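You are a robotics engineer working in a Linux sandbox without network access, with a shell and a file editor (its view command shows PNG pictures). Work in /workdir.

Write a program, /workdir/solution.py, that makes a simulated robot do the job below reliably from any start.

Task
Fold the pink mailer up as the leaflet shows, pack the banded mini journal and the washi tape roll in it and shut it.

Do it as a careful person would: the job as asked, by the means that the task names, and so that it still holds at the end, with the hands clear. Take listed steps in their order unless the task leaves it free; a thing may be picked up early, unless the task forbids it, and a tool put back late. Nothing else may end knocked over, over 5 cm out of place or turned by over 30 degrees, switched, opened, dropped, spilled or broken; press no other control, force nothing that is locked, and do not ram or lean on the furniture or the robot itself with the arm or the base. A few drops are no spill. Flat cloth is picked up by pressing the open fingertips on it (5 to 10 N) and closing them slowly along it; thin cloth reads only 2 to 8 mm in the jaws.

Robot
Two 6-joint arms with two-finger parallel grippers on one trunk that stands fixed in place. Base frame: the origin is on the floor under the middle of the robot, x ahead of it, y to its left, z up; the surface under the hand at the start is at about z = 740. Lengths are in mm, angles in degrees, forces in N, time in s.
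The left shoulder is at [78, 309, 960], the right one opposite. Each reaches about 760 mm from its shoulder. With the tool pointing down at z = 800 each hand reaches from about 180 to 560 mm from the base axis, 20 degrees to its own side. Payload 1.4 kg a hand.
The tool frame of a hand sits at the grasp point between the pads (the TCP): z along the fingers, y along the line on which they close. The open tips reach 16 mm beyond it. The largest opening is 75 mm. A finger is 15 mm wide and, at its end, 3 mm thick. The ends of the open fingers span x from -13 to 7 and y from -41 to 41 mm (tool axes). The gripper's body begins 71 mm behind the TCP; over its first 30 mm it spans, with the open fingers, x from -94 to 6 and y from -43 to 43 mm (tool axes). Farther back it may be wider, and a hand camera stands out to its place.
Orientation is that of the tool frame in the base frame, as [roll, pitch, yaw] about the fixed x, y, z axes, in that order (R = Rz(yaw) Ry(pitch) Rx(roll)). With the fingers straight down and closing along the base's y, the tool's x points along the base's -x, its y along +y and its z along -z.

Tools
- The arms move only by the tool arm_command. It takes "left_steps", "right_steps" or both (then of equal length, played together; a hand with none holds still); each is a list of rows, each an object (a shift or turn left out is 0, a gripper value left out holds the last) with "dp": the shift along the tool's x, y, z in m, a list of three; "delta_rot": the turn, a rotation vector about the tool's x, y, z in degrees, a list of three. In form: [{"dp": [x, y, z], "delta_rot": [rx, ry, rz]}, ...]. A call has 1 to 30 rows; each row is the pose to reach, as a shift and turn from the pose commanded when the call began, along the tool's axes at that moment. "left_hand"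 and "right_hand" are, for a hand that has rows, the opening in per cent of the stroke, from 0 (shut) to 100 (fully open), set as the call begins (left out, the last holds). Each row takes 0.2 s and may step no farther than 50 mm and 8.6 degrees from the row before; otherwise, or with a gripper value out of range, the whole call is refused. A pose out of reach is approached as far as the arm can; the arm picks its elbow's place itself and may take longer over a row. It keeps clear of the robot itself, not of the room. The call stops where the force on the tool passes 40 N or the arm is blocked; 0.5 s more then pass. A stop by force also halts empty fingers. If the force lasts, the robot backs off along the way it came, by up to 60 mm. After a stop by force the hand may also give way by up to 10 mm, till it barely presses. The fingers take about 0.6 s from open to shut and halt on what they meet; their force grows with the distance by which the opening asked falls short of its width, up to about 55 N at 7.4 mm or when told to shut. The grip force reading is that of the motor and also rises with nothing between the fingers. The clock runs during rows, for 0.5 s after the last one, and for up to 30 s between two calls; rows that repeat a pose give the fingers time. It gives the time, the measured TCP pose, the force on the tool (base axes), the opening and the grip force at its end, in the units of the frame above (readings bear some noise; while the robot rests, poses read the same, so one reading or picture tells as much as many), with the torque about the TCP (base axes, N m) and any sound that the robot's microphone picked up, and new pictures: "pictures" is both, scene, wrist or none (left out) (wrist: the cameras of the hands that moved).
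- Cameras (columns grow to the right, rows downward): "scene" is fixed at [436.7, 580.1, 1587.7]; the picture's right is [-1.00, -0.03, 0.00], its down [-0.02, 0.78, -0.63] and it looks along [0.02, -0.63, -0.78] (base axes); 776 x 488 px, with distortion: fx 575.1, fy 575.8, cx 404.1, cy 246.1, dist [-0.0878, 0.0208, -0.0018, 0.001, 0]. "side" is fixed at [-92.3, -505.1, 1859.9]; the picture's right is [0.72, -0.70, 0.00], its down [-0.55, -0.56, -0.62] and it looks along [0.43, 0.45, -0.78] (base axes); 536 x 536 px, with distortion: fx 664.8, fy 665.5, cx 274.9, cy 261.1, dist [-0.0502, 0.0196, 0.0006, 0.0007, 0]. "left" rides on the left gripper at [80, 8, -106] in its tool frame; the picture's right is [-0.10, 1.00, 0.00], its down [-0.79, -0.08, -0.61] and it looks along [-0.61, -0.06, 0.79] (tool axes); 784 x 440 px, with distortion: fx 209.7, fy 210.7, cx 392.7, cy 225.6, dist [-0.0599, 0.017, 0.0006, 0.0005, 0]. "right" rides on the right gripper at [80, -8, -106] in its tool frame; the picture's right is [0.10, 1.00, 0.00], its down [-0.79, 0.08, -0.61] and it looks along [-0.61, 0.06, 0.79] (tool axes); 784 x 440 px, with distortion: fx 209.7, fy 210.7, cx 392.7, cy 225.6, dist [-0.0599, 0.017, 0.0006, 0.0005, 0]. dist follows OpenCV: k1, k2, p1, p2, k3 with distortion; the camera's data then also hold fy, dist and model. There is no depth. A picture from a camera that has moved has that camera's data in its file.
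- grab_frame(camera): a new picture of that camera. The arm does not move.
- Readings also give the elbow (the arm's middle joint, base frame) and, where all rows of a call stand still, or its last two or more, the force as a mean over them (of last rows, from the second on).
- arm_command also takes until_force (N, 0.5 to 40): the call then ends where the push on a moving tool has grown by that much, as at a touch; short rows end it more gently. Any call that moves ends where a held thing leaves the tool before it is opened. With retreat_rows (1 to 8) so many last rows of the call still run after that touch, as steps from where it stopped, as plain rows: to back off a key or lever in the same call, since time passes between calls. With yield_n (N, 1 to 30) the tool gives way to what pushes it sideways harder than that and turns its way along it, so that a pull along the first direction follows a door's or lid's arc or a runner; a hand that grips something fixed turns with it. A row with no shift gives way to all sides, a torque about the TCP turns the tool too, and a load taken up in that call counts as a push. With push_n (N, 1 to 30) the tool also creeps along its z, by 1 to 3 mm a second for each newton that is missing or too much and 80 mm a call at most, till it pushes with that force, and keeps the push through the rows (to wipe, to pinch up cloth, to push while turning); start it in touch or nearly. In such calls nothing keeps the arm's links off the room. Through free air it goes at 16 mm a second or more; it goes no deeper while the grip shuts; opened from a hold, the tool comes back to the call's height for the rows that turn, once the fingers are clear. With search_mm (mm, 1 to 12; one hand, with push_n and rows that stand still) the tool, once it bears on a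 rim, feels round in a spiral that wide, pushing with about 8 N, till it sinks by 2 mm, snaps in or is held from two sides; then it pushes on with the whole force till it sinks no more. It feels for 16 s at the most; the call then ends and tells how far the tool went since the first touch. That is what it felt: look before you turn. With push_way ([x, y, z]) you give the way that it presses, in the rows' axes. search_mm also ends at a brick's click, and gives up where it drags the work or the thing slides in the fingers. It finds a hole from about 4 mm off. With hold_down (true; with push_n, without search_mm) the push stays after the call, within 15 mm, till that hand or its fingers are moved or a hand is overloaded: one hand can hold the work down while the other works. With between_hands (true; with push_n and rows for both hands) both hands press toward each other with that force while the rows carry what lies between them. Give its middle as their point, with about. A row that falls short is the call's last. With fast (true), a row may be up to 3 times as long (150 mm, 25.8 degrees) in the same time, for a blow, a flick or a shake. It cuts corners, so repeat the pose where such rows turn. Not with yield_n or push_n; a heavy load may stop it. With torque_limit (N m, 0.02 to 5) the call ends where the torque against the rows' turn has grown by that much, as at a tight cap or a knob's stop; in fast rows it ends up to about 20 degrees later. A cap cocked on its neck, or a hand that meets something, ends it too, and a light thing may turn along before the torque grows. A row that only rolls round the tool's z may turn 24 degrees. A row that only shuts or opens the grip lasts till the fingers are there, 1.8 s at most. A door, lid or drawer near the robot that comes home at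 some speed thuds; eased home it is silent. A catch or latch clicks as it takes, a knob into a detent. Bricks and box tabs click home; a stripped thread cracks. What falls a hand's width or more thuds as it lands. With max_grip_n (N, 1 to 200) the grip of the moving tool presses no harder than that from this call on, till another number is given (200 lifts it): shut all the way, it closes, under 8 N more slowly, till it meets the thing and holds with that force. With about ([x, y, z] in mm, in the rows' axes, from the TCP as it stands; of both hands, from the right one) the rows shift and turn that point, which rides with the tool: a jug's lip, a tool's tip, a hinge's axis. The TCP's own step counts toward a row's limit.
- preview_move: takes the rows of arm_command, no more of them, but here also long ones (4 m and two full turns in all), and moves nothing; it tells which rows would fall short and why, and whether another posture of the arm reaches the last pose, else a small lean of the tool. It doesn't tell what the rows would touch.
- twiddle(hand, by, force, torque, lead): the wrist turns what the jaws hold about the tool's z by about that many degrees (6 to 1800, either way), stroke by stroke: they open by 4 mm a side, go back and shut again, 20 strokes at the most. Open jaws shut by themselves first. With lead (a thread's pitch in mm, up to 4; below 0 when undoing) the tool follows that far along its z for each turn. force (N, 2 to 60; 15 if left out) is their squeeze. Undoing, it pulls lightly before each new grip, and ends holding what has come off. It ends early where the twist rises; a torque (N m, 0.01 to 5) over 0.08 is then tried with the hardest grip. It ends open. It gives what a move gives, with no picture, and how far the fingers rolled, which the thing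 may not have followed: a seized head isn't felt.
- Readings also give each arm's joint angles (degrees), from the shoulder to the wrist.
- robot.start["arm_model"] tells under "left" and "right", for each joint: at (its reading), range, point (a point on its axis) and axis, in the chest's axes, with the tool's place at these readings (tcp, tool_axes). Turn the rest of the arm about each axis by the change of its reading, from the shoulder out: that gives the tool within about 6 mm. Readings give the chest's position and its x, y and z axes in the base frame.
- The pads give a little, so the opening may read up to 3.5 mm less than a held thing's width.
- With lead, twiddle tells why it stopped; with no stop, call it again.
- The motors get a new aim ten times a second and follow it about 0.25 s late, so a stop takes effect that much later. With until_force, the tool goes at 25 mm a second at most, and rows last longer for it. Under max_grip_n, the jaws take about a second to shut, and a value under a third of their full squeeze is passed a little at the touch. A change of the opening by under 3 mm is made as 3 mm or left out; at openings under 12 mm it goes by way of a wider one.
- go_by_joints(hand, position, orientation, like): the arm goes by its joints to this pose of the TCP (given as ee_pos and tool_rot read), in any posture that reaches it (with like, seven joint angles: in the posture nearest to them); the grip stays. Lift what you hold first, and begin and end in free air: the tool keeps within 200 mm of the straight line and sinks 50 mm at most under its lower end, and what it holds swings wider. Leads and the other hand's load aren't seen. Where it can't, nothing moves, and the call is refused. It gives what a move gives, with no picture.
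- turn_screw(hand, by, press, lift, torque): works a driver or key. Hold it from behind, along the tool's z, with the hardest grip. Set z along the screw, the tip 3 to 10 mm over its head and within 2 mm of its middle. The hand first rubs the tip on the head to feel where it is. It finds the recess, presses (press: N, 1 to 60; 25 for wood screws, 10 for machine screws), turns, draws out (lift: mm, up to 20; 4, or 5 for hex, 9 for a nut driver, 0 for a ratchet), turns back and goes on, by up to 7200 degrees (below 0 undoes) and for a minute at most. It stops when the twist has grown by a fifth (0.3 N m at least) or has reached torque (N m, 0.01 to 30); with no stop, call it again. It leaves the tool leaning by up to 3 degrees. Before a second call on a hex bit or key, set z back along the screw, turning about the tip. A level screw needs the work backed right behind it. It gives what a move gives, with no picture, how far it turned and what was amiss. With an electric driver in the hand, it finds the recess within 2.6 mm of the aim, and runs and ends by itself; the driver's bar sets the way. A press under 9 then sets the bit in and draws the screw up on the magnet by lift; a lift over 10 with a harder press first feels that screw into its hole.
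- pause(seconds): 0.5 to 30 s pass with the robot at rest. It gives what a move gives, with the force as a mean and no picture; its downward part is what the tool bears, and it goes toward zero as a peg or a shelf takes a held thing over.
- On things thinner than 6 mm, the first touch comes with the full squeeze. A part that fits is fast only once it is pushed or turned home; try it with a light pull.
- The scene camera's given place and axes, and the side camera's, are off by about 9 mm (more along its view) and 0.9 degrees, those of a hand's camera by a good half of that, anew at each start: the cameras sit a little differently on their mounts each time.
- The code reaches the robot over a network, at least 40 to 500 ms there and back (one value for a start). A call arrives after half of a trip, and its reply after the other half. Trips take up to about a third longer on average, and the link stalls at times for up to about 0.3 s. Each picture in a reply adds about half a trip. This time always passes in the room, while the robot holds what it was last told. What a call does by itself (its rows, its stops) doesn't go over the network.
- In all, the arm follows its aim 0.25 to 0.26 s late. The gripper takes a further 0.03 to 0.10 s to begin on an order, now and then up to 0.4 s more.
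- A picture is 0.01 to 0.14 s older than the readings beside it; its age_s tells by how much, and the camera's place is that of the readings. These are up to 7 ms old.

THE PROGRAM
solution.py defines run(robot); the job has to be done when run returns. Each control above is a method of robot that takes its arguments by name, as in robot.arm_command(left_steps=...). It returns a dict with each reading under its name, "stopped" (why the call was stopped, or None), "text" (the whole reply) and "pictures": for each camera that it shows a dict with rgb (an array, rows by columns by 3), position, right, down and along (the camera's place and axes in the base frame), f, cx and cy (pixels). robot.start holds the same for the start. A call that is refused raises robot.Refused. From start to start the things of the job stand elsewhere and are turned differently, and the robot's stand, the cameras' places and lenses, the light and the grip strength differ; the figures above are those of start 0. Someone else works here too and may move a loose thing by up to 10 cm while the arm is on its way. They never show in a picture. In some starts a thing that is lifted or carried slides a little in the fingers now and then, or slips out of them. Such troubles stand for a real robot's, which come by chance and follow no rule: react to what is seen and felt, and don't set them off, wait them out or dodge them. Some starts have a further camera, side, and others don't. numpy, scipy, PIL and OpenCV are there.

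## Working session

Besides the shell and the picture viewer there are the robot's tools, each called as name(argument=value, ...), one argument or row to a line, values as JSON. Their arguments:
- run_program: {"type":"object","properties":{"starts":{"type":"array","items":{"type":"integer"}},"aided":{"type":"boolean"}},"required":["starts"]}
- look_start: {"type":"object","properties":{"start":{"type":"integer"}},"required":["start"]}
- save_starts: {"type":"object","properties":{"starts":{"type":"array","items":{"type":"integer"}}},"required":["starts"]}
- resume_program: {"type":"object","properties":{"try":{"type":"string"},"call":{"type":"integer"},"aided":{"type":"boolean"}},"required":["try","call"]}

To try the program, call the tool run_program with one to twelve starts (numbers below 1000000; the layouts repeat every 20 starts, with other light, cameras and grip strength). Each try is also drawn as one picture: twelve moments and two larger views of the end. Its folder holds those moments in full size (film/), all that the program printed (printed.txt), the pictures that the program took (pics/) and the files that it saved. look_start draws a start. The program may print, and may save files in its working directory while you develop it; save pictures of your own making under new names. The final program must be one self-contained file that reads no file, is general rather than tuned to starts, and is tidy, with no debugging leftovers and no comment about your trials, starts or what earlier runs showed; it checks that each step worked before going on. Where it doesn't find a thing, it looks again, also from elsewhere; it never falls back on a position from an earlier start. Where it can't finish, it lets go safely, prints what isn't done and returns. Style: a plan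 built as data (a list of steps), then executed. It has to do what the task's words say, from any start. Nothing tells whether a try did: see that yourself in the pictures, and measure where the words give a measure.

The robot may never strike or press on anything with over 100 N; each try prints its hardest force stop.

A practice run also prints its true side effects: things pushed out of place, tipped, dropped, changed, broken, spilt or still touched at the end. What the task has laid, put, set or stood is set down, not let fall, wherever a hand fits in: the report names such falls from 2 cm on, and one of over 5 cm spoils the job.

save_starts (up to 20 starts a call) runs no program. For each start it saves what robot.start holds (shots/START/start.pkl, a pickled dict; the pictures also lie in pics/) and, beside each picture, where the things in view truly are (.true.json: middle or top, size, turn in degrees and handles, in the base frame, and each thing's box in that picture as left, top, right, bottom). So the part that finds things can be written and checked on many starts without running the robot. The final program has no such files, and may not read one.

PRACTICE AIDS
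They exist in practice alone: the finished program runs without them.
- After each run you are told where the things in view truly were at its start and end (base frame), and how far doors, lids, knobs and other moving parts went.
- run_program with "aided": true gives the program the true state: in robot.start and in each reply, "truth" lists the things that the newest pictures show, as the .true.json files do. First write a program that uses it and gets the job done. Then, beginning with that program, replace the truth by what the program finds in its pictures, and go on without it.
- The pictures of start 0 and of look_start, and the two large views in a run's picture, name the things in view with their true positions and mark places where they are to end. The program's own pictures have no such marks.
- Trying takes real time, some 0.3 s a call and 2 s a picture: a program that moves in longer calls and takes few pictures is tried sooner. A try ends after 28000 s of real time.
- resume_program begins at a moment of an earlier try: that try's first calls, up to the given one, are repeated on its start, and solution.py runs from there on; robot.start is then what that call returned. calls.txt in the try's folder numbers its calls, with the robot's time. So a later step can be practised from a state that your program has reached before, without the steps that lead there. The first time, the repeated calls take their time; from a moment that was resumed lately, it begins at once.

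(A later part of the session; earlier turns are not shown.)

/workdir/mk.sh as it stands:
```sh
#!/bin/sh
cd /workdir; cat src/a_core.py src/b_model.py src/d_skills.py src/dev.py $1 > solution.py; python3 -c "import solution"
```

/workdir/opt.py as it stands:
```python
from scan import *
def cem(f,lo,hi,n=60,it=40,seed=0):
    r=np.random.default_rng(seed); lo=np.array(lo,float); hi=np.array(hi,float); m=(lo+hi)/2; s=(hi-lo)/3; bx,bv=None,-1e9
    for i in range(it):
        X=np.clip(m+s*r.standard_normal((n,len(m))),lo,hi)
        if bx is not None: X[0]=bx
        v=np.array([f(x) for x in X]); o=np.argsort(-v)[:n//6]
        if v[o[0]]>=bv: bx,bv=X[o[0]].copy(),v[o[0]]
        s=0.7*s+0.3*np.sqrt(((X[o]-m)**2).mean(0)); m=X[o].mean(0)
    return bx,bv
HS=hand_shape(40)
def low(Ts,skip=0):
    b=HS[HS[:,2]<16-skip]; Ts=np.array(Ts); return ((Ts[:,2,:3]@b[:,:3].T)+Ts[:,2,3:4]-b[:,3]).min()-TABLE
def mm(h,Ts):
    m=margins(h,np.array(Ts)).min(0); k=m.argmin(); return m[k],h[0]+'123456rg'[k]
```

```bash
cd /workdir; cat src/d_skills.py src/dev.py e20.py
```

```text
# ---------------------------------------------------------------- handling the card

TRAIL = 100
OTHER = {'left': 'right', 'right': 'left'}


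def leaning(hand, heading, lean, spin=0):
    """Tool turn in the mailer's frame: the wrist leans to the front (heading 0) or to the hand's own side (90);
    the camera is on that side, turned further by spin."""
    return rot(z=heading * SIDE[hand]) @ rot(x=lean) @ rot(z=90 + spin * SIDE[hand]) @ DOWN


def back_off(T, distance):
    return T @ shift(z=-distance)


def down(force):
    return np.array([0, 0, -force])


def flap_grip(side, lean, ahead=25, depth=20):
    """A grip on a side's inner wall, ahead of its middle, with the camera to the front."""
    return side + ' inner', tip_at((SIDE[side] * ahead, 56.9 - depth, 0), upright(0, lean, SIDE[side]))


def ear_grip(side, wall, lean, height=32, depth=20):
    """A grip on an ear, from its free end, with the camera toward the wall's foot."""
    top = SIDE[side] * (1 if wall == 'front' else -1)
    return '%s %s ear' % (side, wall), tip_at((top * height, 48 - depth, 0), upright(0, -lean, -top))


class Job:
    def __init__(self, robot):
        self.rig = Rig(robot)
        self.box = None
        self.grips = {}

    def reach(self, hand, pose, width=None):
        self.rig.travel({hand: pose}, self.box.dots(), width)

    def go(self, hand, *waypoints, **options):
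        return self.rig.move({hand: list(waypoints)}, **options)

    def view_pose(self, hand):
        s = SIDE[hand]
        return on_table(*place_of(self.box.frame)) @ tip_at((190 * s, -20, 150), rot(y=10 * s) @ rot(z=90) @ DOWN)

    def park(self, *hands):
        for hand in hands:
            self.reach(hand, self.view_pose(hand))

    def regrip(self):
        """Note anew how the hands hold the mailer, as it is now known to stand."""
        self.grips = {hand: (name, inv(self.box.panel(name)) @ self.rig[hand].aim) for hand, (name, _) in self.grips.items()}

    def bring(self, *goals, press=0, speed=110, spin=30):
        """Take the mailer through these states with the hands that hold it."""
        paths = {hand: [] for hand in self.grips}
        for goal in goals:
            ends = [gap(self.box.panel(name) @ grip, goal.panel(name) @ grip) for name, grip in self.grips.values()]
            count = 1 + int(max(max(np.linalg.norm(step[:3]) / 40, np.linalg.norm(step[3:]) / 11) for step in ends))
            for share in np.linspace(0, 1, count + 1)[1:]:
                state = self.box.toward(goal, share)
                for hand, (name, grip) in self.grips.items():
                    paths[hand].append(pushing(state.panel(name) @ grip, down(press)))
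            self.box = goal
        return self.rig.move(paths, speed=speed, spin=spin)

    def bite(self, hand, name, grip, width, skew=0, run_up=45):
        """Come in along a panel, or askew to it, and close the jaws on it."""
        bitten = self.box.folded({name: self.box.angles[name] + skew})
        T = bitten.panel(name) @ grip
        opened = shift(*self.box.panel(name)[:3, 2] * -37 * sin(skew)) @ T
        self.reach(hand, back_off(opened, run_up), width)
        self.rig.settle(hand)
        self.go(hand, opened, speed=50)
        self.peek('in', hand)  #dev
        self.go(hand, opened, T, width=0, max_grip_n=200, dwell=3, speed=40)
        self.box, self.grips[hand] = bitten, (name, grip)
        self.peek('bitten', hand)  #dev

    def let_go(self, hand, width=30, distance=45):
        T = self.rig[hand].aim
        self.go(hand, T, T, back_off(T, distance), width=width, speed=70)
        self.grips.pop(hand, None)

    def hold(self, hand, x, y, heading=45, lean=35, spin=0, force=20, brace=(0, 0)):
        """Pin the floor down with the shut fingers; the wrist leans to the front (heading 0) or to its side (90)."""
        def pose(height):
            return self.box.frame @ tip_at((x, y, CARD + height), leaning(hand, heading, lean, spin))

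        self.reach(hand, pose(45), 0)
        self.go(hand, pose(10), speed=70)
        self.rig.settle(hand, 2)
        self.go(hand, pose(-2), self.bearing_down(hand, pose(0), force, brace), speed=14)
        self.peek('hold', hand)  #dev

    def bearing_down(self, hand, T, force, brace=(0, 0)):
        """A waypoint that presses down; far out, where the arm is soft, it leans outward a little."""
        outward = T[:3, 3] - [60, -300 * SIDE[hand], T[2, 3]]
        for slant in np.arange(0, 0.21, 0.04):
            push = self.box.frame[:3, :3] @ (*brace, -force) + outward / np.linalg.norm(outward) * slant * force
            trail = np.linalg.norm(gap(T, self.rig[hand].order(*pushing(T, push)))[:3])
            if trail < TRAIL:
                break
        return pushing(T, push * min(1, TRAIL / trail))

    def unhold(self, hand):
        T = self.rig[hand].aim
        self.go(hand, shift(z=3) @ T, shift(z=60) @ T, speed=70)

    def flap_angle(self, side):
        return self.box.angles[side + ' top'] + self.box.angles[side + ' inner']

    def flick(self, hand, lean=18, width=44, ahead=25, goal=72):
        """Raise the end of a side flap: one pad bears against its edge and carries it round the crease."""
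        s, radius, slope, start = SIDE[hand], 60.4, 83, self.flap_angle(hand)
        C = Mailer(self.box.frame).hinge(hand + ' inner') @ shift(y=-3.5)
        pad = TIP - [0, s * width / 2, 0]
        sunk = min(12, 2 + radius * sin(start))
        thrust, press = np.interp(sunk, [4, 10], [8, 3]), np.interp(sunk, [4, 10], [4, 1])

        def finger(point, force=(0, 0, 0)):
            return pushing(C @ tip_at(point, rot(z=-12 * s) @ upright(slope, lean, s), pad[1]), C[:3, :3] @ force, pad)

        def contact(angle):
            return polar(s * ahead, radius, angle) - polar(0, sunk, max(slope, angle))

        def bearing(angle):
            spring = 130 * np.radians(min(angle - start, 11 + 0.45 * angle)) / (radius - sunk)
            force = polar(0, spring + 1.2, angle + 90) - polar(0, thrust * np.interp(angle, [20, 45], [1, 0.5]), angle)
            return finger(contact(angle), force)

        edge = contact(start)
        self.reach(hand, finger(edge + (0, 6, sunk + 35))[0], width)
        self.go(hand, finger(edge + (0, 6, sunk + 8)), speed=50)
        self.rig.settle(hand, 1)
        free = self.rig[hand].lag.copy()
        self.go(hand, finger(edge + (0, 6, -1)), finger(edge + (0, 6, 0), down(press)),
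                finger(edge, (0, -0.55 * thrust, -press)), finger(edge, (0, -1.4 * thrust, -press)), speed=14)
        self.go(hand, *[bearing(a) for a in np.linspace(start, start + 26, 4)[1:]], speed=40)
        for angle in np.linspace(start + 26, goal, 5)[1:]:
            self.peek('nicked', hand)  #dev
            self.rig.learn_lag(hand, 0.5)
            self.go(hand, bearing(angle), speed=50)
        self.peek('flicked', hand)  #dev
        self.rig[hand].lag = free
        self.go(hand, finger(contact(goal) + (0, 0, 25)), finger(contact(60) + (0, 0, 45)), speed=70)
        self.box = self.box.folded({hand + ' inner': 0.5 * (goal - 10)})

    def take_flap(self, hand, lean):
        skew = max(0, 52 - self.flap_angle(hand))
        self.bite(hand, *flap_grip(hand, lean), 30 + skew / 4, skew)

    def poke_ear(self, hand, wall, radius=33, height=12, goal=170, force=1.5):
        """Sweep an ear round its upright crease with the shut fingers."""
        s, t, name = SIDE[hand], 1 if wall == 'back' else -1, '%s %s ear' % (hand, wall)
        turns = {'back': ((95, 40, 30), (42, 42, 42), (-97, -80, -85)), 'front': ((78, 80, 105), (44, 42, 35), (5 * s - 5, -35, -75))}[wall]
        C, arm = self.box.hinge(name), self.rig[hand]

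        def finger(angle, radius=radius, force=0, rise=0):
            point = apply(C, polar(-s * t * height, radius, angle) - polar(0, 5, angle + 90))
            point[2] = max(point[2], TABLE + 12) + rise
            turn = rot(z=place_of(self.box.frame)[2]) @ leaning(hand, *[np.interp(angle, [20, 115, 165], pair) for pair in turns])
            return pushing(tip_at(point, turn) @ shift(x=4), C[:3, :3] @ polar(0, force, angle + 90))

        self.reach(hand, finger(-48, 50, rise=50)[0], 0)
        self.go(hand, finger(-48, 50), speed=60)
        self.rig.settle(hand, 2)
        free = arm.lag.copy()
        for angle in (0, 20, 40, 60, 85, 110, 135, 155, goal):
            self.go(hand, finger(angle, force=force), speed=60)
            p = apply(inv(C) @ arm.pose, TIP - [4, 0, 0]); angle in (20, 135, goal) and self.peek('a%.0f h%.0f r%.0f a%.0f' % (angle, abs(p[0]), np.hypot(*p[1:]), np.degrees(np.arctan2(p[2], p[1]))), hand)  #dev
            self.rig.learn_lag(hand, 0.6)
        self.rig.wait(15)
        arm.lag = free
        self.go(hand, *[finger(a) for a in (140, 110, 85, 65)], finger(50, 45), finger(45, 55, rise=40), speed=70)
        self.box = self.box.folded({name: 90})

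    def raise_flap(self, hand, outer=72, bend=20):
        """Break the foot crease of a side flap, leading it by its inner wall."""
        def flap(foot, rest):
            return self.box.folded({hand + ' outer': foot, hand + ' top': rest * share, hand + ' inner': rest * (1 - share)})

        rest = self.flap_angle(hand)
        share = self.box.angles[hand + ' top'] / rest
        self.take_flap(hand, 18)
        free = self.rig[hand].lag.copy()
        self.bring(flap(35, 35), flap(outer, bend))
        self.peek('raised', hand)  #dev
        self.rig.settle(hand, 3)
        self.peek('settled', hand)  #dev
        self.rig[hand].lag = free
        self.bring(flap(38, rest))
        self.let_go(hand)

    def roll_flap(self, hand, lean=30, ahead=15):
        """Push a raised side flap over the ears with one finger while the other backs it, then squeeze its tab home."""
        s, C = SIDE[hand], self.box.hinge(hand + ' outer')

        def jaws(out, up, slope, width, force=(0, 0)):
            T = C @ tip_at((s * ahead, out, up), upright(slope, lean, s), -s * width / 2)
            return pushing(T, C[:3, :3] @ (0, *force))

        self.reach(hand, jaws(125, 45, 55, 48)[0], 48)
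        self.rig.settle(hand, 2)
        for points, width in (([(95, 42, 55, 48, (-1, 0)), (55, 50, 55, 48, (-2, 0)), (16, 50, 55, 48, (-3, -1))], 48),
                              ([(2, 42, 55, 48, (-3, -2)), (1, 34, 60, 48, (-2, -4))], 48),
                              ([(1, 32, 72, 36, (-1, -3))], 36), ([(1, 32, 85, 24, (0, -2))], 24), ([(1, 32, 90, 9, (0, -2))] * 4, 0)):
            self.go(hand, *[jaws(*p) for p in points], speed=50, width=width, max_grip_n=20)
            self.peek('roll', hand)  #dev
        self.go(hand, jaws(1, 32, 90, 9)[0], width=30, dwell=2)
        self.go(hand, shift(z=60) @ jaws(1, 32, 90, 9)[0])
        self.box = self.box.folded({hand + part: 90 for part in (' outer', ' top', ' inner', ' front ear', ' back ear')})

    def stay(self, hand):
        """Hold the back wall upright, and the mailer down, by a back ear."""
        self.bite(hand, *ear_grip(hand, 'back', 35, 28, 18), 28, run_up=35)
        self.bring(self.box.folded({'back': 91, hand + ' back ear': 85}), press=8, speed=40)
        self.peek('stay', hand)  #dev

    def press_front(self, hand, goal=160, radius=44):
        """Push the front wall over, well past upright, so that it springs back no further than that."""
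        s, C, arm = SIDE[hand], self.box.hinge('front'), self.rig[hand]
        turn = rot(z=place_of(self.box.frame)[2]) @ leaning(hand, 50, 35)

        def finger(angle, force=0, radius=radius):
            point = apply(C, polar(-s * 45, radius, angle) - polar(0, 4, angle + 90))
            return pushing(tip_at(point, turn), C[:3, :3] @ polar(0, force, min(angle + 115, 270)))

        self.reach(hand, shift(z=45) @ finger(45, 0, 60)[0], 0)
        self.go(hand, finger(45, 0, 60), speed=60)
        self.rig.settle(hand, 2)
        free = arm.lag.copy()
        for angle in (80, 105, 125, 140, 152, goal, goal):
            self.go(hand, finger(angle, np.interp(angle, [80, 150], [0, 8])), speed=60)
            self.peek('a%d' % angle, hand)  #dev
            self.rig.learn_lag(hand, 0.6)
        self.rig.wait(20)
        self.peek('held', hand)  #dev
        arm.lag = free
        self.go(hand, finger(130, 3), finger(100), finger(70), finger(55, 0, 60), shift(z=45) @ finger(55, 0, 60)[0], speed=70)
        self.box = self.box.folded({'front': 92})


# ---------------------------------------------------------------- development only
import pickle, os
np.set_printoptions(precision=1, suppress=True, linewidth=200)
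OFF0={'left':np.array([-1.11,1.81,-2.35,3.59,-.2,-.48]),'right':np.array([-.45,.94,-.58,1.54,.99,-.12])}
def things(r):
    t=r.get('truth')
    if isinstance(t,dict): t=t.get('things',t)
    return {x['name']:x for x in t or []}
def tname(n):
    return 'pink mailer '+{'front':'front wall','back':'back wall','lid':'lid','flap':'tuck flap'}.get(n,n.replace('wing','lid wing').replace('outer','outer wall').replace('inner','inner wall').replace('top','wall top'))
def short(n): return ''.join(w[0] for w in n.split()) if ' ' in n else n
def true_box(t,box):
    from scipy.optimize import least_squares
    known=[n for n in CREASES if tname(n) in t]; ang={n:t[tname(n)]['now'] if n in known else box.angles[n] for n in CREASES}
    free=[n for n in CREASES if n not in known]
    def make(x): return Mailer(nudged(box.frame,x[:6]),{**ang,**{n:ang[n]+v for n,v in zip(free,x[6:])}})
    def res(x):
        M=make(x); P=M.panels(); r=[0.02*x]
        if 'pink mailer' in t: r.append(apply(M.frame,[0,0,1.5])-t['pink mailer']['centre'])
        for n in known:
            c=t[tname(n)]; H=P[n]; p=np.array(c['pivot'])-H[:3,3]-1.5*M.frame[:3,2]; ax=np.array(c['axis'])
            r+=[(p@H[:3,1:3])*0.7,60*np.cross(ax,H[:3,0])]
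        return np.concatenate(r)
    return make(least_squares(res,np.zeros(6+len(free)),diff_step=None,x_scale=1).x),known
class Spy:
    """counts calls, logs replies"""
    Refused=Exception
    def __init__(s,robot,n=0): s.r=robot; s.n=n; s.start=robot.start; s.log=[]; s.Refused=robot.Refused
    def __getattr__(s,k):
        def f(**a):
            r=getattr(s.r,k)(**a); s.n+=1; s.log.append((s.n,k,r))
            if r.get('stopped'): print(s.n,'STOP',r['stopped'][:70])
            for l in r['text'].split('\n'):
                if 'out of reach' in l or 'sound' in l or 'heard' in l: print(s.n,'!!',l[:150])
            return r
        return f
class DevJob(Job):
    def __init__(s,robot,state=None):
        Job.__init__(s,Spy(robot))
        if state:
            d=pickle.load(open('/workdir/runs/%s/st_%d.pkl'%state,'rb')); s.rig.robot.n=state[1]
            for h in HANDS: s.rig[h].__dict__.update(d[h])
            s.box=Mailer(d['frame'],d['angles']); s.__dict__.update(d['more'])
        else:
            t=things(robot.start)['pink mailer']; s.box=Mailer(on_table(*t['centre'][:2],t['yaw']))
            for h in HANDS: s.rig[h].zero=OFF0[h]; s.rig[h].aim=s.rig[h].pose
    def mark(s,tag=''):
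        n=s.rig.robot.n; d={h:s.rig[h].__dict__ for h in HANDS}
        d.update(frame=s.box.frame,angles=s.box.angles,more={k:v for k,v in s.__dict__.items() if k not in ('rig','box','seen','truth')})
        pickle.dump(d,open('st_%d.pkl'%n,'wb')); print('MARK',n,tag)
    def peek(s,tag='',hand=None,cam='scene',update=False):
        t={}
        for c in cam.split(): t.update(things(s.rig.robot.grab_frame(camera=c)))
        M,known=true_box(t,s.box); o=['%s%s%.0f'%(short(n),'=' if n in known else '~',M.angles[n]) for n in CREASES if abs(M.angles[n]-s.box.angles[n])>=2.5]
        d=gap(np.eye(4),inv(s.box.frame)@M.frame); s.seen=M; s.truth=t
        if np.abs(d).max()>=1.5: o.append('moved %s'%d.round().astype(int))
        if update: s.box=M
        for h in (hand or '').split():
            a=s.rig[h]; R=s.box.frame[:3,:3].T
            o.append('| err %s F %s w %.1f'%(R@(apply(a.pose,TIP)-apply(a.aim,TIP)),R@a.force,a.width))
        print(s.rig.robot.n,tag,' '.join(o))
    def show(s): print('   ',s.box.stance().round().astype(int),' '.join('%s=%.0f'%(short(n),a) for n,a in s.box.angles.items() if abs(a)>2))
    def look(s,*a,cam='scene',**k): s.peek('look',cam=cam,update=True); s.regrip()
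    def dump(s): pickle.dump(s.rig.robot.log,open('log.pkl','wb'))
def play(robot,steps,state=None,first=None,last=None):
    j=DevJob(robot,state); names=[n for n,_ in steps]
    i0=names.index(first) if first else 0; i1=names.index(last)+1 if last else len(steps)
    for n,f in steps[i0:i1]:
        f(j); j.look(); j.mark(n); j.show()
def s_flick(j): j.flick('left'); j.unhold('right'); j.park('right')
def s_handle(j):
    j.take_flap('left',12); assert j.rig['left'].width>1
    j.bring(j.box.placed(360,220,-98,35))
def s_back(j):
    j.bite('right',*ear_grip('right','back',20),55,18); assert j.rig['right'].width>1
    j.bring(j.box.folded({'back':160,'right back ear':-8}).placed(357,130,-98,5,-7,86)); j.peek('twisted','right',cam='scene right')
    j.rig.wait(30)
    j.bring(j.box.folded({'back':86,'right back ear':0}).placed(360,220,-98,35)); j.let_go('right')
def s_tilt(j): j.bring(j.box.placed(365,222,-80,0,0,15)); j.peek('level'); j.bring(j.box.placed(368,225,-62,-33))
def s_front(j):
    j.bite('right',*ear_grip('right','front',40),55,8); assert j.rig['right'].width>1
    j.bring(j.box.folded({'front':160,'right front ear':-8}).placed(340,115,-101,20,5,115)); j.peek('twisted','right')
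    j.rig.wait(30); j.rig.wait(30)
    B=j.box.folded({'front':86,'right front ear':0})
    j.bring(B.placed(355,200,-93,0,0,30),B.placed(355,200,-93)); j.let_go('right')
def s_press(j): j.bring(j.box,press=7); j.press_front('right')
def s_ears1(j):
    j.let_go('left'); j.look(); j.hold('left',-30,-21,45,35,force=18); j.look()
    j.poke_ear('right','back'); j.look(); j.poke_ear('right','front')
def s_ears2(j):
    j.unhold('left'); j.park('left','right'); j.look()
    j.hold('right',30,-21,45,35,force=14); j.look()
    j.poke_ear('left','front'); j.look(); j.box=j.box.folded({'back':85}); j.poke_ear('left','back')
def s_stay(j,h): j.unhold(h); j.park(h); j.look(); j.stay(h)
STEPS=[('flick',s_flick),('handle',s_handle),('back',s_back),('tilt',s_tilt),('front',s_front),('press',s_press),('ears1',s_ears1),('ears2',s_ears2),
 ]
```

```bash
cd /workdir; cat e20.py > e.py; echo "def run(robot): play(robot,STEPS,('055_start0',60),'press')" >> e.py; ./mk.sh e.py; ls runs | tail -5
```

```text
054_start0
055_start0
056_start0
057_start0
058_start0
```

resume_program(
  try="055_start0",
  call=60,
  aided=true,
)

```text
start 0: the program crashed; ended at 253 s after 30 calls; force stops 0; side effects: mailer is still touched; picture: runs/059_start0/film.png
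truly, at the start (base frame, mm): pink mailer middle [390.0, 70.0, 741.0], turned -108.0 degrees; banded mini journal middle [508.0, -229.0, 752.0], turned -5.0 degrees; pink mailer inside top [394.0, 69.0, 743.0], turned -108.0 degrees; washi tape roll middle [495.0, -323.0, 752.0], turned 171.0 degrees; order board middle [503.0, -269.0, 742.0], turned -9.0 degrees; pink mailer right inner wall middle [333.0, -102.0, 741.0], turned to -0.0 degrees (shut 90.0, open 0.0); pink mailer right wall top middle [343.0, -72.0, 741.0], turned to -0.0 degrees (shut 90.0, open 0.0); pink mailer right back ear middle [431.0, -57.0, 741.0], turned to 0.0 degrees (shut 90.0, open 0.0); pink mailer right outer wall middle [353.0, -42.0, 741.0], turned to -0.0 degrees (shut 90.0, open 0.0); pink mailer right lid wing middle [511.0, -73.0, 741.0], turned to 0.0 degrees (shut 90.0, open 0.0); pink mailer right front ear middle [281.0, -7.0, 741.0], turned to -0.0 degrees (shut 90.0, open 0.0); pink mailer left front ear middle [349.0, 197.0, 741.0], turned to -0.0 degrees (shut 90.0, open 0.0); pink mailer back wall middle [467.0, 45.0, 741.0], turned to -0.0 degrees (shut 90.0, open 0.0); pink mailer left inner wall middle [447.0, 242.0, 741.0], turned to -0.0 degrees (shut 90.0, open 0.0); pink mailer lid middle [542.0, 20.0, 741.0], turned to -0.0 degrees (shut 90.0, open 0.0); pink mailer left wall top middle [437.0, 212.0, 741.0], turned to -0.0 degrees (shut 90.0, open 0.0)
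truly, at the end (base frame, mm): pink mailer middle [366.0, 206.0, 741.0], turned -92.0 degrees; banded mini journal middle [508.0, -229.0, 752.0], turned -5.0 degrees; pink mailer inside top [370.0, 206.0, 743.0], turned -92.0 degrees; washi tape roll middle [495.0, -323.0, 752.0], turned 171.0 degrees; pink mailer front wall middle [308.0, 208.0, 770.0], turned to 77.8 degrees (shut 90.0, open 0.0); pink mailer right front ear middle [304.0, 100.0, 768.0], turned to -5.1 degrees (shut 90.0, open 0.0); pink mailer back wall middle [429.0, 204.0, 768.0], turned to 67.4 degrees (shut 90.0, open 0.0); pink mailer left front ear middle [310.0, 315.0, 768.0], turned to -5.4 degrees (shut 90.0, open 0.0); pink mailer left outer wall middle [369.0, 323.0, 742.0], turned to 0.1 degrees (shut 90.0, open 0.0); pink mailer left back ear middle [435.0, 311.0, 765.0], turned to -9.7 degrees (shut 90.0, open 0.0); pink mailer right outer wall middle [363.0, 89.0, 742.0], turned to 0.0 degrees (shut 90.0, open 0.0); pink mailer left wall top middle [370.0, 356.0, 742.0], turned to -1.1 degrees (shut 90.0, open 0.0); pink mailer right wall top middle [362.0, 56.0, 742.0], turned to 0.6 degrees (shut 90.0, open 0.0); pink mailer lid middle [460.0, 203.0, 841.0], turned to -0.8 degrees (shut 90.0, open 0.0); pink mailer left inner wall middle [371.0, 380.0, 760.0], turned to 42.2 degrees (shut 90.0, open 0.0); pink mailer left lid wing middle [462.0, 301.0, 841.0], turned to -0.0 degrees (shut 90.0, open 0.0)
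truly, parts that move: pink mailer right inner wall turns from 90 (shut) to 0 (open) degrees: -0 at the start, -0 to 0.4 on the way, 0.4 at the end; pink mailer right wall top turns from 90 (shut) to 0 (open) degrees: -0 at the start, -0 to 0.6 on the way, 0.6 at the end; pink mailer right back ear turns from 90 (shut) to 0 (open) degrees: 0 at the start, -6.4 to 0 on the way, -6.4 at the end; pink mailer right outer wall turns from 90 (shut) to 0 (open) degrees: -0 at the start, -0 to 0.1 on the way, 0 at the end; pink mailer right lid wing turns from 90 (shut) to 0 (open) degrees: 0 at the start, 0 to 0 on the way, 0 at the end; pink mailer right front ear turns from 90 (shut) to 0 (open) degrees: -0 at the start, -16.7 to -0 on the way, -5.1 at the end; pink mailer left front ear turns from 90 (shut) to 0 (open) degrees: -0 at the start, -16.7 to -0 on the way, -5.4 at the end; pink mailer back wall turns from 90 (shut) to 0 (open) degrees: -0 at the start, -0 to 67.4 on the way, 67.4 at the end
.0 degrees)
65 a80 li=47 moved [-2  3  0  0  0  0] | err [ 4.4 -3.6 -4.9] F [ 1.5 -0.8  0.3] w 0.0
67 a105 front=109 li=47 moved [-2  2 -1  0  0  0] | err [ 5.1  1.1 -8.6] F [ 3.6 -4.1  0.2] w 0.0
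69 a125 front=124 li=47 moved [-2  3 -1  0  0  0] | err [ 7.3 -3.5 -8.8] F [ 2.  -1.9  0.9] w 0.0
71 a140 front=135 li=47 moved [-2  3 -1  0  0  0] | err [ 7.  -7.1 -7.4] F [-2.9  0.8  4.1] w 0.0
73 a152 front=138 li=47 rfe=-3 moved [-2  3 -1  0  0  0] | err [  7.2 -12.4  -2.4] F [ 5.4 -3.9  9.3] w 0.0
75 a160 front=140 lfe=-8 li=47 rfe=-7 moved [-2  3 -1  0  0  0] | err [  7.5 -13.5   1.3] F [ 5.9 -5.4 12.1] w 0.0
77 a160 front=142 lfe=-12 li=47 rfe=-11 moved [-2  3 -1  0  0  0] | err [  7.3 -12.    0.5] F [ 5.  -5.9 13. ] w 0.0
79 held front=144 lfe=-17 li=47 rfe=-17 moved [-3  4 -1  0  0  1] | err [  6.8 -10.7  -0.1] F [ 5.8 -5.5 12.2] w 0.0
80 !! right hand out of reach, approached as far as the arm can: row 9 (row 9: the arm would meet the robot's body; short by 11.0 mm and 0.0 degrees)
81 look front=86 li=47 rfe=-5 moved [-3  4  0  0  0  1]
MARK 81 press
    [366 206 -91   0   0  -1] front=86 back=67 lfe=-5 lbe=-10 li=47 rfe=-5 rbe=-6
83 look li=42
88 hold front=78 | err [-1.2 -2.1 -2.6] F [ 1.3 -0.1 14.9] w 0.0
89 look front=78
90 !! right hand out of reach, approached as far as the arm can: row 1 (row 1: the arm would meet the robot's body; short by 14.0 mm and 1.0 degrees)
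Traceback (most recent call last):
  File "solution.py", line 780, in run
    def run(robot): play(robot,STEPS,('055_start0',60),'press')
                    ~~~~^^^^^^^^^^^^^^^^^^^^^^^^^^^^^^^^^^^^^^^
  File "solution.py", line 752, in play
    f(j); j.look(); j.mark(n); j.show()
    ~^^^
  File "solution.py", line 772, in s_ears1
    j.poke_ear('right','back'); j.look(); j.poke_ear('right','front')
    ~~~~~~~~~~^^^^^^^^^^^^^^^^
  File "solution.py", line 605, in poke_ear
    self.reach(hand, finger(-48, 50, rise=50)[0], 0)
    ~~~~~~~~~~^^^^^^^^^^^^^^^^^^^^^^^^^^^^^^^^^^^^^^
  File "solution.py", line 477, in reach
    self.rig.travel({hand: pose}, self.box.dots(), width)
    ~~~~~~~~~~~~~~~^^^^^^^^^^^^^^^^^^^^^^^^^^^^^^^^^^^^^^
  File "solution.py", line 315, in travel
    raise Trouble('an arm was stopped on its way')
<run_path>.Trouble: an arm was stopped on its way
```

```bash
cd /workdir; cat e20.py > e.py; echo "def run(robot): play(robot,STEPS,('055_start0',60),'ears1')" >> e.py; ./mk.sh e.py
```

```text
(no output)
```

resume_program(
  try="055_start0",
  call=60,
  aided=true,
)

```text
start 0: the program ran to its end; ended at 395 s after 93 calls; force stops 0; side effects: mailer is still touched; picture: runs/060_start0/film.png
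truly, at the start (base frame, mm): pink mailer middle [390.0, 70.0, 741.0], turned -108.0 degrees; banded mini journal middle [508.0, -229.0, 752.0], turned -5.0 degrees; pink mailer inside top [394.0, 69.0, 743.0], turned -108.0 degrees; washi tape roll middle [495.0, -323.0, 752.0], turned 171.0 degrees; order board middle [503.0, -269.0, 742.0], turned -9.0 degrees; pink mailer right inner wall middle [333.0, -102.0, 741.0], turned to -0.0 degrees (shut 90.0, open 0.0); pink mailer right wall top middle [343.0, -72.0, 741.0], turned to -0.0 degrees (shut 90.0, open 0.0); pink mailer right back ear middle [431.0, -57.0, 741.0], turned to 0.0 degrees (shut 90.0, open 0.0); pink mailer right outer wall middle [353.0, -42.0, 741.0], turned to -0.0 degrees (shut 90.0, open 0.0); pink mailer right lid wing middle [511.0, -73.0, 741.0], turned to 0.0 degrees (shut 90.0, open 0.0); pink mailer right front ear middle [281.0, -7.0, 741.0], turned to -0.0 degrees (shut 90.0, open 0.0); pink mailer left front ear middle [349.0, 197.0, 741.0], turned to -0.0 degrees (shut 90.0, open 0.0); pink mailer back wall middle [467.0, 45.0, 741.0], turned to -0.0 degrees (shut 90.0, open 0.0); pink mailer left inner wall middle [447.0, 242.0, 741.0], turned to -0.0 degrees (shut 90.0, open 0.0); pink mailer lid middle [542.0, 20.0, 741.0], turned to -0.0 degrees (shut 90.0, open 0.0); pink mailer left wall top middle [437.0, 212.0, 741.0], turned to -0.0 degrees (shut 90.0, open 0.0)
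truly, at the end (base frame, mm): pink mailer middle [362.0, 205.0, 741.0], turned -93.0 degrees; banded mini journal middle [508.0, -229.0, 752.0], turned -5.0 degrees; pink mailer inside top [366.0, 205.0, 743.0], turned -93.0 degrees; washi tape roll middle [495.0, -323.0, 752.0], turned 171.0 degrees; pink mailer right front ear middle [322.0, 124.0, 773.0], turned to 95.4 degrees (shut 90.0, open 0.0); pink mailer front wall middle [304.0, 208.0, 769.0], turned to 77.2 degrees (shut 90.0, open 0.0); pink mailer left outer wall middle [368.0, 322.0, 742.0], turned to 0.5 degrees (shut 90.0, open 0.0); pink mailer left inner wall middle [370.0, 377.0, 762.0], turned to 44.2 degrees (shut 90.0, open 0.0); pink mailer left wall top middle [369.0, 354.0, 742.0], turned to 0.5 degrees (shut 90.0, open 0.0); pink mailer left back ear middle [445.0, 308.0, 750.0], turned to -1.7 degrees (shut 90.0, open 0.0); pink mailer left front ear middle [330.0, 288.0, 773.0], turned to 97.4 degrees (shut 90.0, open 0.0); pink mailer right outer wall middle [356.0, 87.0, 742.0], turned to 0.0 degrees (shut 90.0, open 0.0); pink mailer back wall middle [441.0, 201.0, 751.0], turned to 18.7 degrees (shut 90.0, open 0.0); pink mailer right wall top middle [355.0, 55.0, 742.0], turned to 0.5 degrees (shut 90.0, open 0.0); pink mailer right back ear middle [434.0, 94.0, 750.0], turned to -1.7 degrees (shut 90.0, open 0.0); pink mailer left lid wing middle [521.0, 295.0, 777.0], turned to -0.0 degrees (shut 90.0, open 0.0)
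truly, parts that move: pink mailer right inner wall turns from 90 (shut) to 0 (open) degrees: -0 at the start, -0 to 0.4 on the way, 0.3 at the end; pink mailer right wall top turns from 90 (shut) to 0 (open) degrees: -0 at the start, -0 to 0.6 on the way, 0.5 at the end; pink mailer right back ear turns from 90 (shut) to 0 (open) degrees: 0 at the start, -6.3 to 0 on the way, -1.7 at the end; pink mailer right outer wall turns from 90 (shut) to 0 (open) degrees: -0 at the start, -0 to 0.1 on the way, 0 at the end; pink mailer right lid wing turns from 90 (shut) to 0 (open) degrees: 0 at the start, -3.3 to 0 on the way, -0.5 at the end; pink mailer right front ear turns from 90 (shut) to 0 (open) degrees: -0 at the start, -0.5 to 159.3 on the way, 95.4 at the end; pink mailer left front ear turns from 90 (shut) to 0 (open) degrees: -0 at the start, -4.5 to 162.1 on the way, 97.4 at the end; pink mailer back wall turns from 90 (shut) to 0 (open) degrees: -0 at the start, -0 to 67.3 on the way, 18.7 at the end
62 look 
66 hold front=78 | err [-1.8 -1.  -2.5] F [ 0.9 -0.7 17.7] w 0.0
67 look front=78
75 a20 h3 r39 a25 back=18 lbe=-2 rbe=-2 | err [  2.6 -14.9 -10.1] F [ 0.6 -0.8 -0.5] w 0.0
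81 a135 h19 r31 a127 back=18 lbe=-2 rbe=-2 | err [0.9 4.7 5.9] F [ 2.5 -1.3  1.1] w 0.0
84 a170 h10 r28 a163 back=19 lbe=-2 rbe=-2 | err [ 4.8  1.2 -3.2] F [ 0.4 -0.9  2.4] w 0.0
87 look back=19 lbe=-2 rbe=-2
95 a20 h19 r26 a21 rfe=41 | err [-8.7  1.2  7.7] F [ 1.1 -4.2  0.1] w 0.0
101 a135 h11 r29 a128 rfe=126 | err [ 2.3 -3.8 -2. ] F [ 3.3 -2.1  1.8] w 0.0
104 a170 h11 r30 a156 rfe=158 | err [ 3.8  1.7 -1. ] F [ 2.  -0.   0.9] w 0.0
107 look rfe=96
MARK 107 ears1
    [361 204 -93   0   0  -1] front=76 back=19 lfe=-4 li=44 rfe=96
111 look 
116 hold moved [-2  1 -1  0  0  0] | err [ 0.5 -1.6 -2.5] F [-1.4 -0.2 14.2] w 0.0
117 look moved [-2  1 -1  0  0  0]
122 a20 h13 r32 a14 lfe=58 | err [2.  0.8 1.3] F [-1.1 -3.   0.6] w 0.0
128 a135 h11 r30 a125 lfe=134 | err [-2.9 -2.1 -1.3] F [-1.3  3.1 -0.8] w 0.0
131 a170 h11 r32 a160 lfe=162 | err [-1.3  0.7 -0.5] F [ 1.8 -2.4  1.4] w 0.0
134 look lfe=97
141 a20 h11 r33 a23 back=18 | err [ 2.  -6.3 -0.7] F [-1.6  2.5 -1.3] w 0.0
147 a135 h16 r26 a127 back=18 | err [-4.   6.5  2.9] F [-2.6  0.8  2.3] w 0.0
150 a170 h16 r28 a168 back=18 | err [-3.8  5.2  3.5] F [-0.4 -3.8  2.7] w 0.0
153 look back=19 lbe=-2
MARK 153 ears2
    [362 205 -93   0   0  -1] front=77 back=19 lfe=97 li=44 rfe=95
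```

View /workdir/runs/060_start0/film.png

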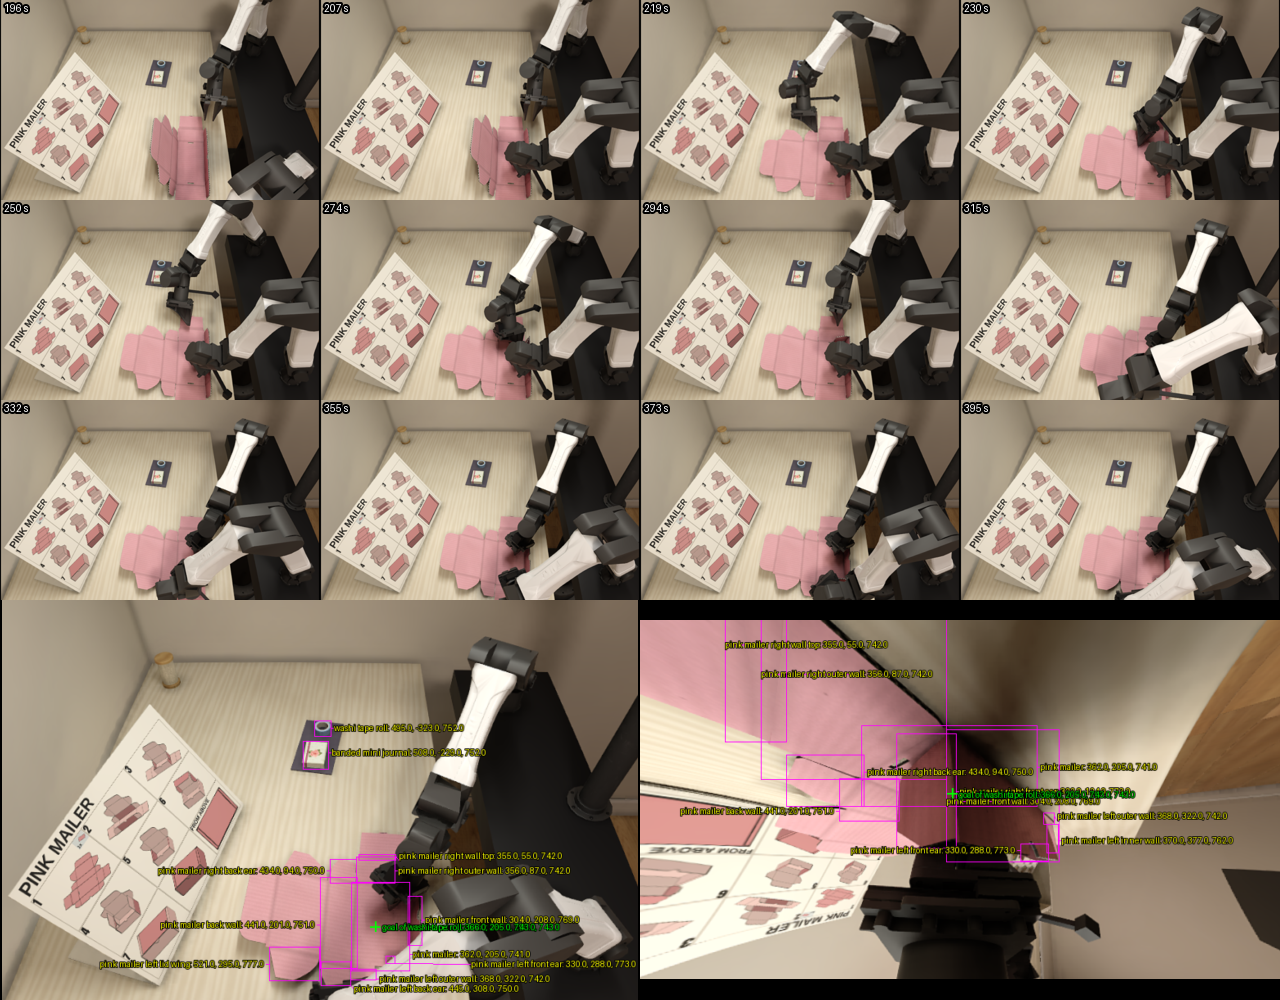

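```bash
cd /workdir; cat scan.py; cat s20.py; ls runs/060_start0 runs/060_start0/pics | head -70; sed -n 60,78p runs/060_start0/calls.txt | cut -c1-150
```

```text
import numpy as np
exec(open('src/a_core.py').read()); exec(open('src/b_model.py').read())
np.set_printoptions(precision=1, suppress=True, linewidth=200)
BALLS=hand_shape(40)[-25:]
def margins(h,T):
    q,spare=inverse(h,T); P=np.einsum('...ij,kj->...ki',T[...,:3,:3],BALLS[:,:3])+T[...,None,:3,3]
    return np.concatenate([np.minimum(q-JOINT_LOW,JOINT_HIGH-q),spare[...,None]/2,(off_beam(P)-BALLS[:,3]).min(-1)[...,None]/3],-1)
def best(F,variants):
    b=(-999,'')
    for h,Ts in variants:
        m=margins(h,F@np.array(Ts)).min(0); k=m.argmin()
        if m[k]>b[0]: b=(m[k],('123456rg' if h=='left' else 'ABCDEFRG')[k])
    return b
def scan(name,jobs,xs=(260,290,320,350,380,410),ys=(100,160,220),yaws=(-135,-120,-105,-90,-75,-60,-45)):
    print(name,'x=',xs)
    for yaw in yaws:
        row=[]
        for y in ys:
            o=[]
            for x in xs:
                b=min(best(on_table(x,y,yaw),v) for v in jobs)
                o.append('%3d%s'%(max(-99,b[0]),b[1]) if b[0]>-10 else '   '+b[1])
            row.append('y%d'%y+''.join(o))
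        print('  %4d'%yaw,' |'.join(row))
M0=Mailer(np.eye(4))
import pickle,itertools
_st=pickle.load(open('shots/0/start.pkl','rb')); ARM={h:Arm(h,_st) for h in HANDS}
def cmd(h,T,F=(0,0,0),at=TIP): return ARM[h].order(*pushing(T,F,at))
def apart(TL,TR,wl=0,wr=0):
    A=arm_shape('left',inverse('left',TL)[0],wl); B=arm_shape('right',inverse('right',TR)[0],wr)
    return (np.linalg.norm(A[:,None,:3]-B[:,:3],axis=2)-A[:,None,3]-B[:,3]).min()
def holder(h,X,Y,heading,lean,spin=0): return tip_at((X,Y,CARD),rot(z=heading*SIDE[h])@rot(x=lean)@rot(z=90+spin*SIDE[h])@DOWN)
def bear(h,T,force):
    out=T[:3,3]-[60,-300*SIDE[h],T[2,3]]
    for sl in np.arange(0,.21,.04):
        p=np.array([0,0,-force])+out/np.linalg.norm(out)*sl*force; tr=np.linalg.norm(gap(T,cmd(h,T,p))[:3])
        if tr<100: break
    p=p*min(1,100/tr); return cmd(h,T,p),p
def room(T,w,M,skip=0):
    b=hand_shape(w); b=b[b[:,2]<16-skip]; P=apply(T,b[:,:3]); return min((cKDTree(M.dots()).query(P)[0]-b[:,3]).min(),(P[:,2]-M.frame[2,3]-b[:,3]).min())
exec(open('s16.py').read().split('for hand in')[0])
for hand in HANDS:
 for wall in ('front','back'):
  s,t,name=SIDE[hand],1 if wall=='back' else -1,'%s %s ear'%(hand,wall); o=[]
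  turns={'back': ((95, 40, 30), (42, 42, 42), (-97, -80, -85)), 'front': ((78, 80, 105), (44, 42, 35), (5 * s - 5, -35, -75))}[wall]
  for pos in ((360,150,-93),(360,225,-93)):
    M=Mailer(on_table(*pos)).folded({'front':78,'back':68}); C=M.hinge(name); Ts=[]; R=[]
    for a in (-48,0,60,115,140,155,170):
        p=apply(C,polar(-s*t*12,33,a)-polar(0,5,a+90)); T=tip_at(p,rot(z=pos[2])@leaning(hand,*[np.interp(a,[20,115,165],pr) for pr in turns]))@shift(x=4); Ts.append(T)
        b=hand_shape(0); b=b[b[:,2]<-4]; d=M.folded({name:max(a,0)}).dots(); d=d[d[:,2]>745]; R.append((cKDTree(d).query(apply(T,b[:,:3]))[0]-b[:,3]).min())
    H=M.frame@tip_at((-s*30,-21,CARD),leaning(OTHER[hand],45,35)); Hc=bear(OTHER[hand],H,14)[0]
    o.append('%3.0f %s apart %3.0f %3.0f'%(*mm(hand,Ts),*[min(apart(*((T,X) if hand=='left' else (X,T))) for T in Ts) for X in (Hc,H)]))
  print(hand,wall,o,np.round(R))
runs/060_start0:
calls.txt
film
film.png
pics
printed.txt
solution.py
st_107.pkl
st_153.pkl

runs/060_start0/pics:
079_scene.json
079_scene.png
081_scene.json
081_scene.png
085_scene.json
085_scene.png
086_scene.json
086_scene.png
095_scene.json
095_scene.png
101_scene.json
101_scene.png
104_scene.json
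104_scene.png
108_scene.json
108_scene.png
116_scene.json
116_scene.png
122_scene.json
122_scene.png
125_scene.json
125_scene.png
129_scene.json
129_scene.png
133_scene.json
133_scene.png
138_scene.json
138_scene.png
139_scene.json
139_scene.png
144_scene.json
144_scene.png
150_scene.json
150_scene.png
153_scene.json
153_scene.png
157_scene.json
157_scene.png
164_scene.json
164_scene.png
170_scene.json
170_scene.png
173_scene.json
173_scene.png
176_scene.json
176_scene.png
60 195.9 s grab_frame
61 198.4 s arm_command
62 198.7 s grab_frame
63 201.9 s arm_command
64 203.4 s arm_command
65 206.6 s arm_command
66 207.0 s grab_frame
67 207.5 s grab_frame
68 212.3 s arm_command
69 214.3 s arm_command
70 215.3 s arm_command
71 216.4 s arm_command
72 217.4 s arm_command
73 218.9 s arm_command
74 220.0 s arm_command
75 220.3 s grab_frame
76 221.7 s arm_command
77 223.0 s arm_command
78 224.2 s arm_command
```

```bash
cd /workdir; for r in 053 056; do awk '/def poke_ear/,/self.box = self.box.folded\(\{name/' runs/${r}_start0/solution.py; done; cat runs/056_start0/printed.txt | head -50; sed -n 1,30p s16.py
```

```text
    def poke_ear(self, hand, wall, radius=33, height=12, goal=140, force=1.5):
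        """Sweep an ear round its upright crease with the shut fingers."""
        s, t, name = SIDE[hand], 1 if wall == 'back' else -1, '%s %s ear' % (hand, wall)
        turns = {'back': ((95, 40), (42, 42), (-97, -80)), 'front': ((78, 80), (44, 42), (5 * s - 5, -35))}[wall]
        C, arm = self.box.hinge(name), self.rig[hand]

        def finger(angle, radius=radius, force=0, rise=0):
            point = apply(C, polar(-s * t * height, radius, angle) - polar(0, 5, angle + 90))
            point[2] = max(point[2], TABLE + 12) + rise
            turn = rot(z=place_of(self.box.frame)[2]) @ leaning(hand, *[np.interp(angle, [20, 115], pair) for pair in turns])
            return pushing(tip_at(point, turn) @ shift(x=4), C[:3, :3] @ polar(0, force, angle + 90))

        self.reach(hand, finger(-40, 50, rise=50)[0], 0)
        self.go(hand, finger(-40, 50), speed=60)
        self.rig.settle(hand, 2)
        free = arm.lag.copy()
        for angle in np.linspace(0, goal, 8):
            self.go(hand, finger(angle, force=force), speed=60)
            p = apply(inv(C) @ arm.pose, TIP - [4, 0, 0]); angle in (20, 60, 100, 140) and self.peek('a%.0f h%.0f r%.0f a%.0f' % (angle, abs(p[0]), np.hypot(*p[1:]), np.degrees(np.arctan2(p[2], p[1]))), hand)  #dev
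            self.rig.learn_lag(hand, 0.6)
        arm.lag = free
        self.go(hand, *[finger(a) for a in (110, 85, 60)], finger(40, 45), finger(40, 55, rise=40), speed=70)
        self.box = self.box.folded({name: 68})
    def poke_ear(self, hand, wall, radius=33, height=12, goal=140, force=1.5):
        """Sweep an ear round its upright crease with the shut fingers."""
        s, t, name = SIDE[hand], 1 if wall == 'back' else -1, '%s %s ear' % (hand, wall)
        turns = {'back': ((95, 40), (42, 42), (-97, -80)), 'front': ((78, 80), (44, 42), (5 * s - 5, -35))}[wall]
        C, arm = self.box.hinge(name), self.rig[hand]

        def finger(angle, radius=radius, force=0, rise=0):
            point = apply(C, polar(-s * t * height, radius, angle) - polar(0, 5, angle + 90))
            point[2] = max(point[2], TABLE + 12) + rise
            turn = rot(z=place_of(self.box.frame)[2]) @ leaning(hand, *[np.interp(angle, [20, 115], pair) for pair in turns])
            return pushing(tip_at(point, turn) @ shift(x=4), C[:3, :3] @ polar(0, force, angle + 90))

        self.reach(hand, finger(-40, 50, rise=50)[0], 0)
        self.go(hand, finger(-40, 50), speed=60)
        self.rig.settle(hand, 2)
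        free = arm.lag.copy()
        for angle in np.linspace(0, goal, 8):
            self.go(hand, finger(angle, force=force), speed=60)
            p = apply(inv(C) @ arm.pose, TIP - [4, 0, 0]); angle in (20, 140) and self.peek('a%.0f h%.0f r%.0f a%.0f' % (angle, abs(p[0]), np.hypot(*p[1:]), np.degrees(np.arctan2(p[2], p[1]))), hand)  #dev
            self.rig.learn_lag(hand, 0.6)
        arm.lag = free
        self.go(hand, *[finger(a) for a in (110, 85, 60)], finger(40, 45), finger(40, 55, rise=40), speed=70)
        self.box = self.box.folded({name: 68})
66 hold front=76 | err [ 1.7 -4.6 -3.2] F [ 1.1 -0.4 13.9] w 0.0
68 look front=76
76 a20 h14 r31 a15 back=85 lbe=0 | err [ 2.7 -0.8  2.4] F [-2.9  6.  -2.9] w 0.0
83 a140 h2 r61 a131 back=79 lbe=133 moved [ 2  0  0  0  0 -1] | err [ 18.  -23.2  -0.7] F [0.5 0.2 3.1] w 0.0
85 look back=65 lbe=56 moved [ 3  3  0  0  0 -3]
91 a20 h13 r31 a9 lfe=58 | err [ 2.6 -2.2  0.2] F [ 0.1 -2.  -0.2] w 0.0
98 a140 h11 r30 a134 lfe=142 | err [-1.4 -3.4 -1.4] F [-3.4  3.2 -3.2] w 0.0
100 look lfe=75
MARK 100 ears1
    [365 200 -95   0   0  -1] front=76 back=65 lfe=75 lbe=56 li=46 rbe=-6
104 look 
109 hold rt~4 | err [ 1.9 -6.2 -3.1] F [-3.4  3.1 15.3] w 0.0
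110 look rt~4
116 a20 h17 r29 a15 rfe=38 rt=0 | err [-5.1 -0.4  5.1] F [ 2.3 -3.7  0.4] w 0.0
123 a140 h10 r30 a126 rfe=123 rt=0 | err [ 4.3 -0.6 -1.8] F [ 3.6 -0.9  1.2] w 0.0
125 look rfe=64 rt=0
130 a20 h6 r37 a11 back=72 rbe=18 | err [ 3.4 -0.8 -5.6] F [-0.6  3.3 -1.5] w 0.0
137 a140 h16 r32 a135 back=72 rbe=133 | err [-0.1  3.   4.2] F [ 3.4 -2.9  1.5] w 0.0
139 look back=72
MARK 139 ears2
    [365 200 -95   0   0  -1] front=76 back=72 lfe=75 lbe=56 li=46 rfe=64 rbe=70
145 thrust | err [-9.   0.3  2.8] F [12.9 -1.8  2.2] w 45.2
147 flicked rt=28 ri=21 | err [ 6.3 -0.3 -7.2] F [ 7.5 -0.9  2.2] w 44.7
149 look rt=9 ri=6
MARK 149 flickR
    [365 200 -95   0   0  -1] front=76 back=72 lfe=75 lbe=56 li=46 rfe=64 rbe=70 rt=9 ri=6
150 !! right hand out of reach, approached as far as the arm can: row 5 (row 5: the arm would meet the robot's body; short by 17.0 mm and 5.0 degrees)
Traceback (most recent call last):
  File "solution.py", line 746, in run
    def run(robot): play(robot,STEPS,('055_start0',60),'ears1')
                    ~~~~^^^^^^^^^^^^^^^^^^^^^^^^^^^^^^^^^^^^^^^
  File "solution.py", line 719, in play
    f(j); j.look(); j.mark(n); j.show()
    ~^^^
  File "solution.py", line 745, in <lambda>
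    ('flickR',lambda j:j.flick('right')),('raiseR',lambda j:j.raise_flap('right',70,18)),('stay',s_stay),('rollR',lambda j:j.roll_flap('right'))]
                                                            ~~~~~~~~~~~~^^^^^^^^^^^^^^^
  File "solution.py", line 615, in raise_flap
    self.take_flap(hand, 25)
    ~~~~~~~~~~~~~~^^^^^^^^^^
  File "solution.py", line 586, in take_flap
    self.bite(hand, *flap_grip(hand, lean), 30 + skew / 4, skew)
    ~~~~~~~~~^^^^^^^^^^^^^^^^^^^^^^^^^^^^^^^^^^^^^^^^^^^^^^^^^^^
  File "solution.py", line 512, in bite
    self.reach(hand, back_off(opened, run_up), width)
    ~~~~~~~~~~^^^^^^^^^^^^^^^^^^^^^^^^^^^^^^^^^^^^^^^
from opt import *
exec(open('src/d_skills.py').read())
def r2(T,w,M,skip):
    fr=M.panels(); d=np.vstack([apply(fr[n],DOTS[n]) for n in PANELS if not any(k in n for k in skip)]); b=hand_shape(w); return (cKDTree(d).query(apply(T,b[:,:3]))[0]-b[:,3]).min()
for hand in HANDS:
  oh=OTHER[hand]; s=SIDE[hand]
  for pos in ((355,150,-93),(355,225,-93),(385,190,-93)):
    M=Mailer(on_table(*pos)).folded({'front':78,'back':80,hand+' inner':50,**{a+' '+b+' ear':70 for a in HANDS for b in ('front','back')}})
    H=M.frame@tip_at((-s*45,0,CARD),leaning(oh,80,40,-30)); Hc=bear(oh,H,8)[0]
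    ap=lambda T,w:apart(*((T,Hc,w,0) if hand=='left' else (Hc,T,0,w)))
    print(hand,pos,'holder %.0f %s room %.0f'%(*mm(oh,[H]),r2(H,0,M,['floor'])))
    for lean in (20,30):
        n,g=flap_grip(hand,lean); o=[]
        for a,c in ((0,50),(50,50),(92,20),(92,50),(92,70)):
            m=M.folded({hand+' outer':a,hand+' inner':c}); T=m.panel(n)@g; o.append('%3.0f %s r%3.0f a%3.0f'%(*mm(hand,[T]),r2(T,2,m,['inner']),ap(T,2)))
        print('   bite',lean,' | '.join(o))
        C=M.hinge(hand+' outer'); o=[]
        for th,w,B in ((55,48,(90,55)),(55,48,(2,60)),(55,48,(2,35)),(90,30,(2,30))):
            T=C@tip_at((s*15,*B),upright(th,lean,s),-s*w/2); o.append('%3.0f %s r%3.0f a%3.0f'%(*mm(hand,[T]),r2(T,w,M.folded({hand+' front ear':88,hand+' back ear':88}),['inner','outer','top','ear']),ap(T,w)))
        print('   roll',lean,' | '.join(o))
```

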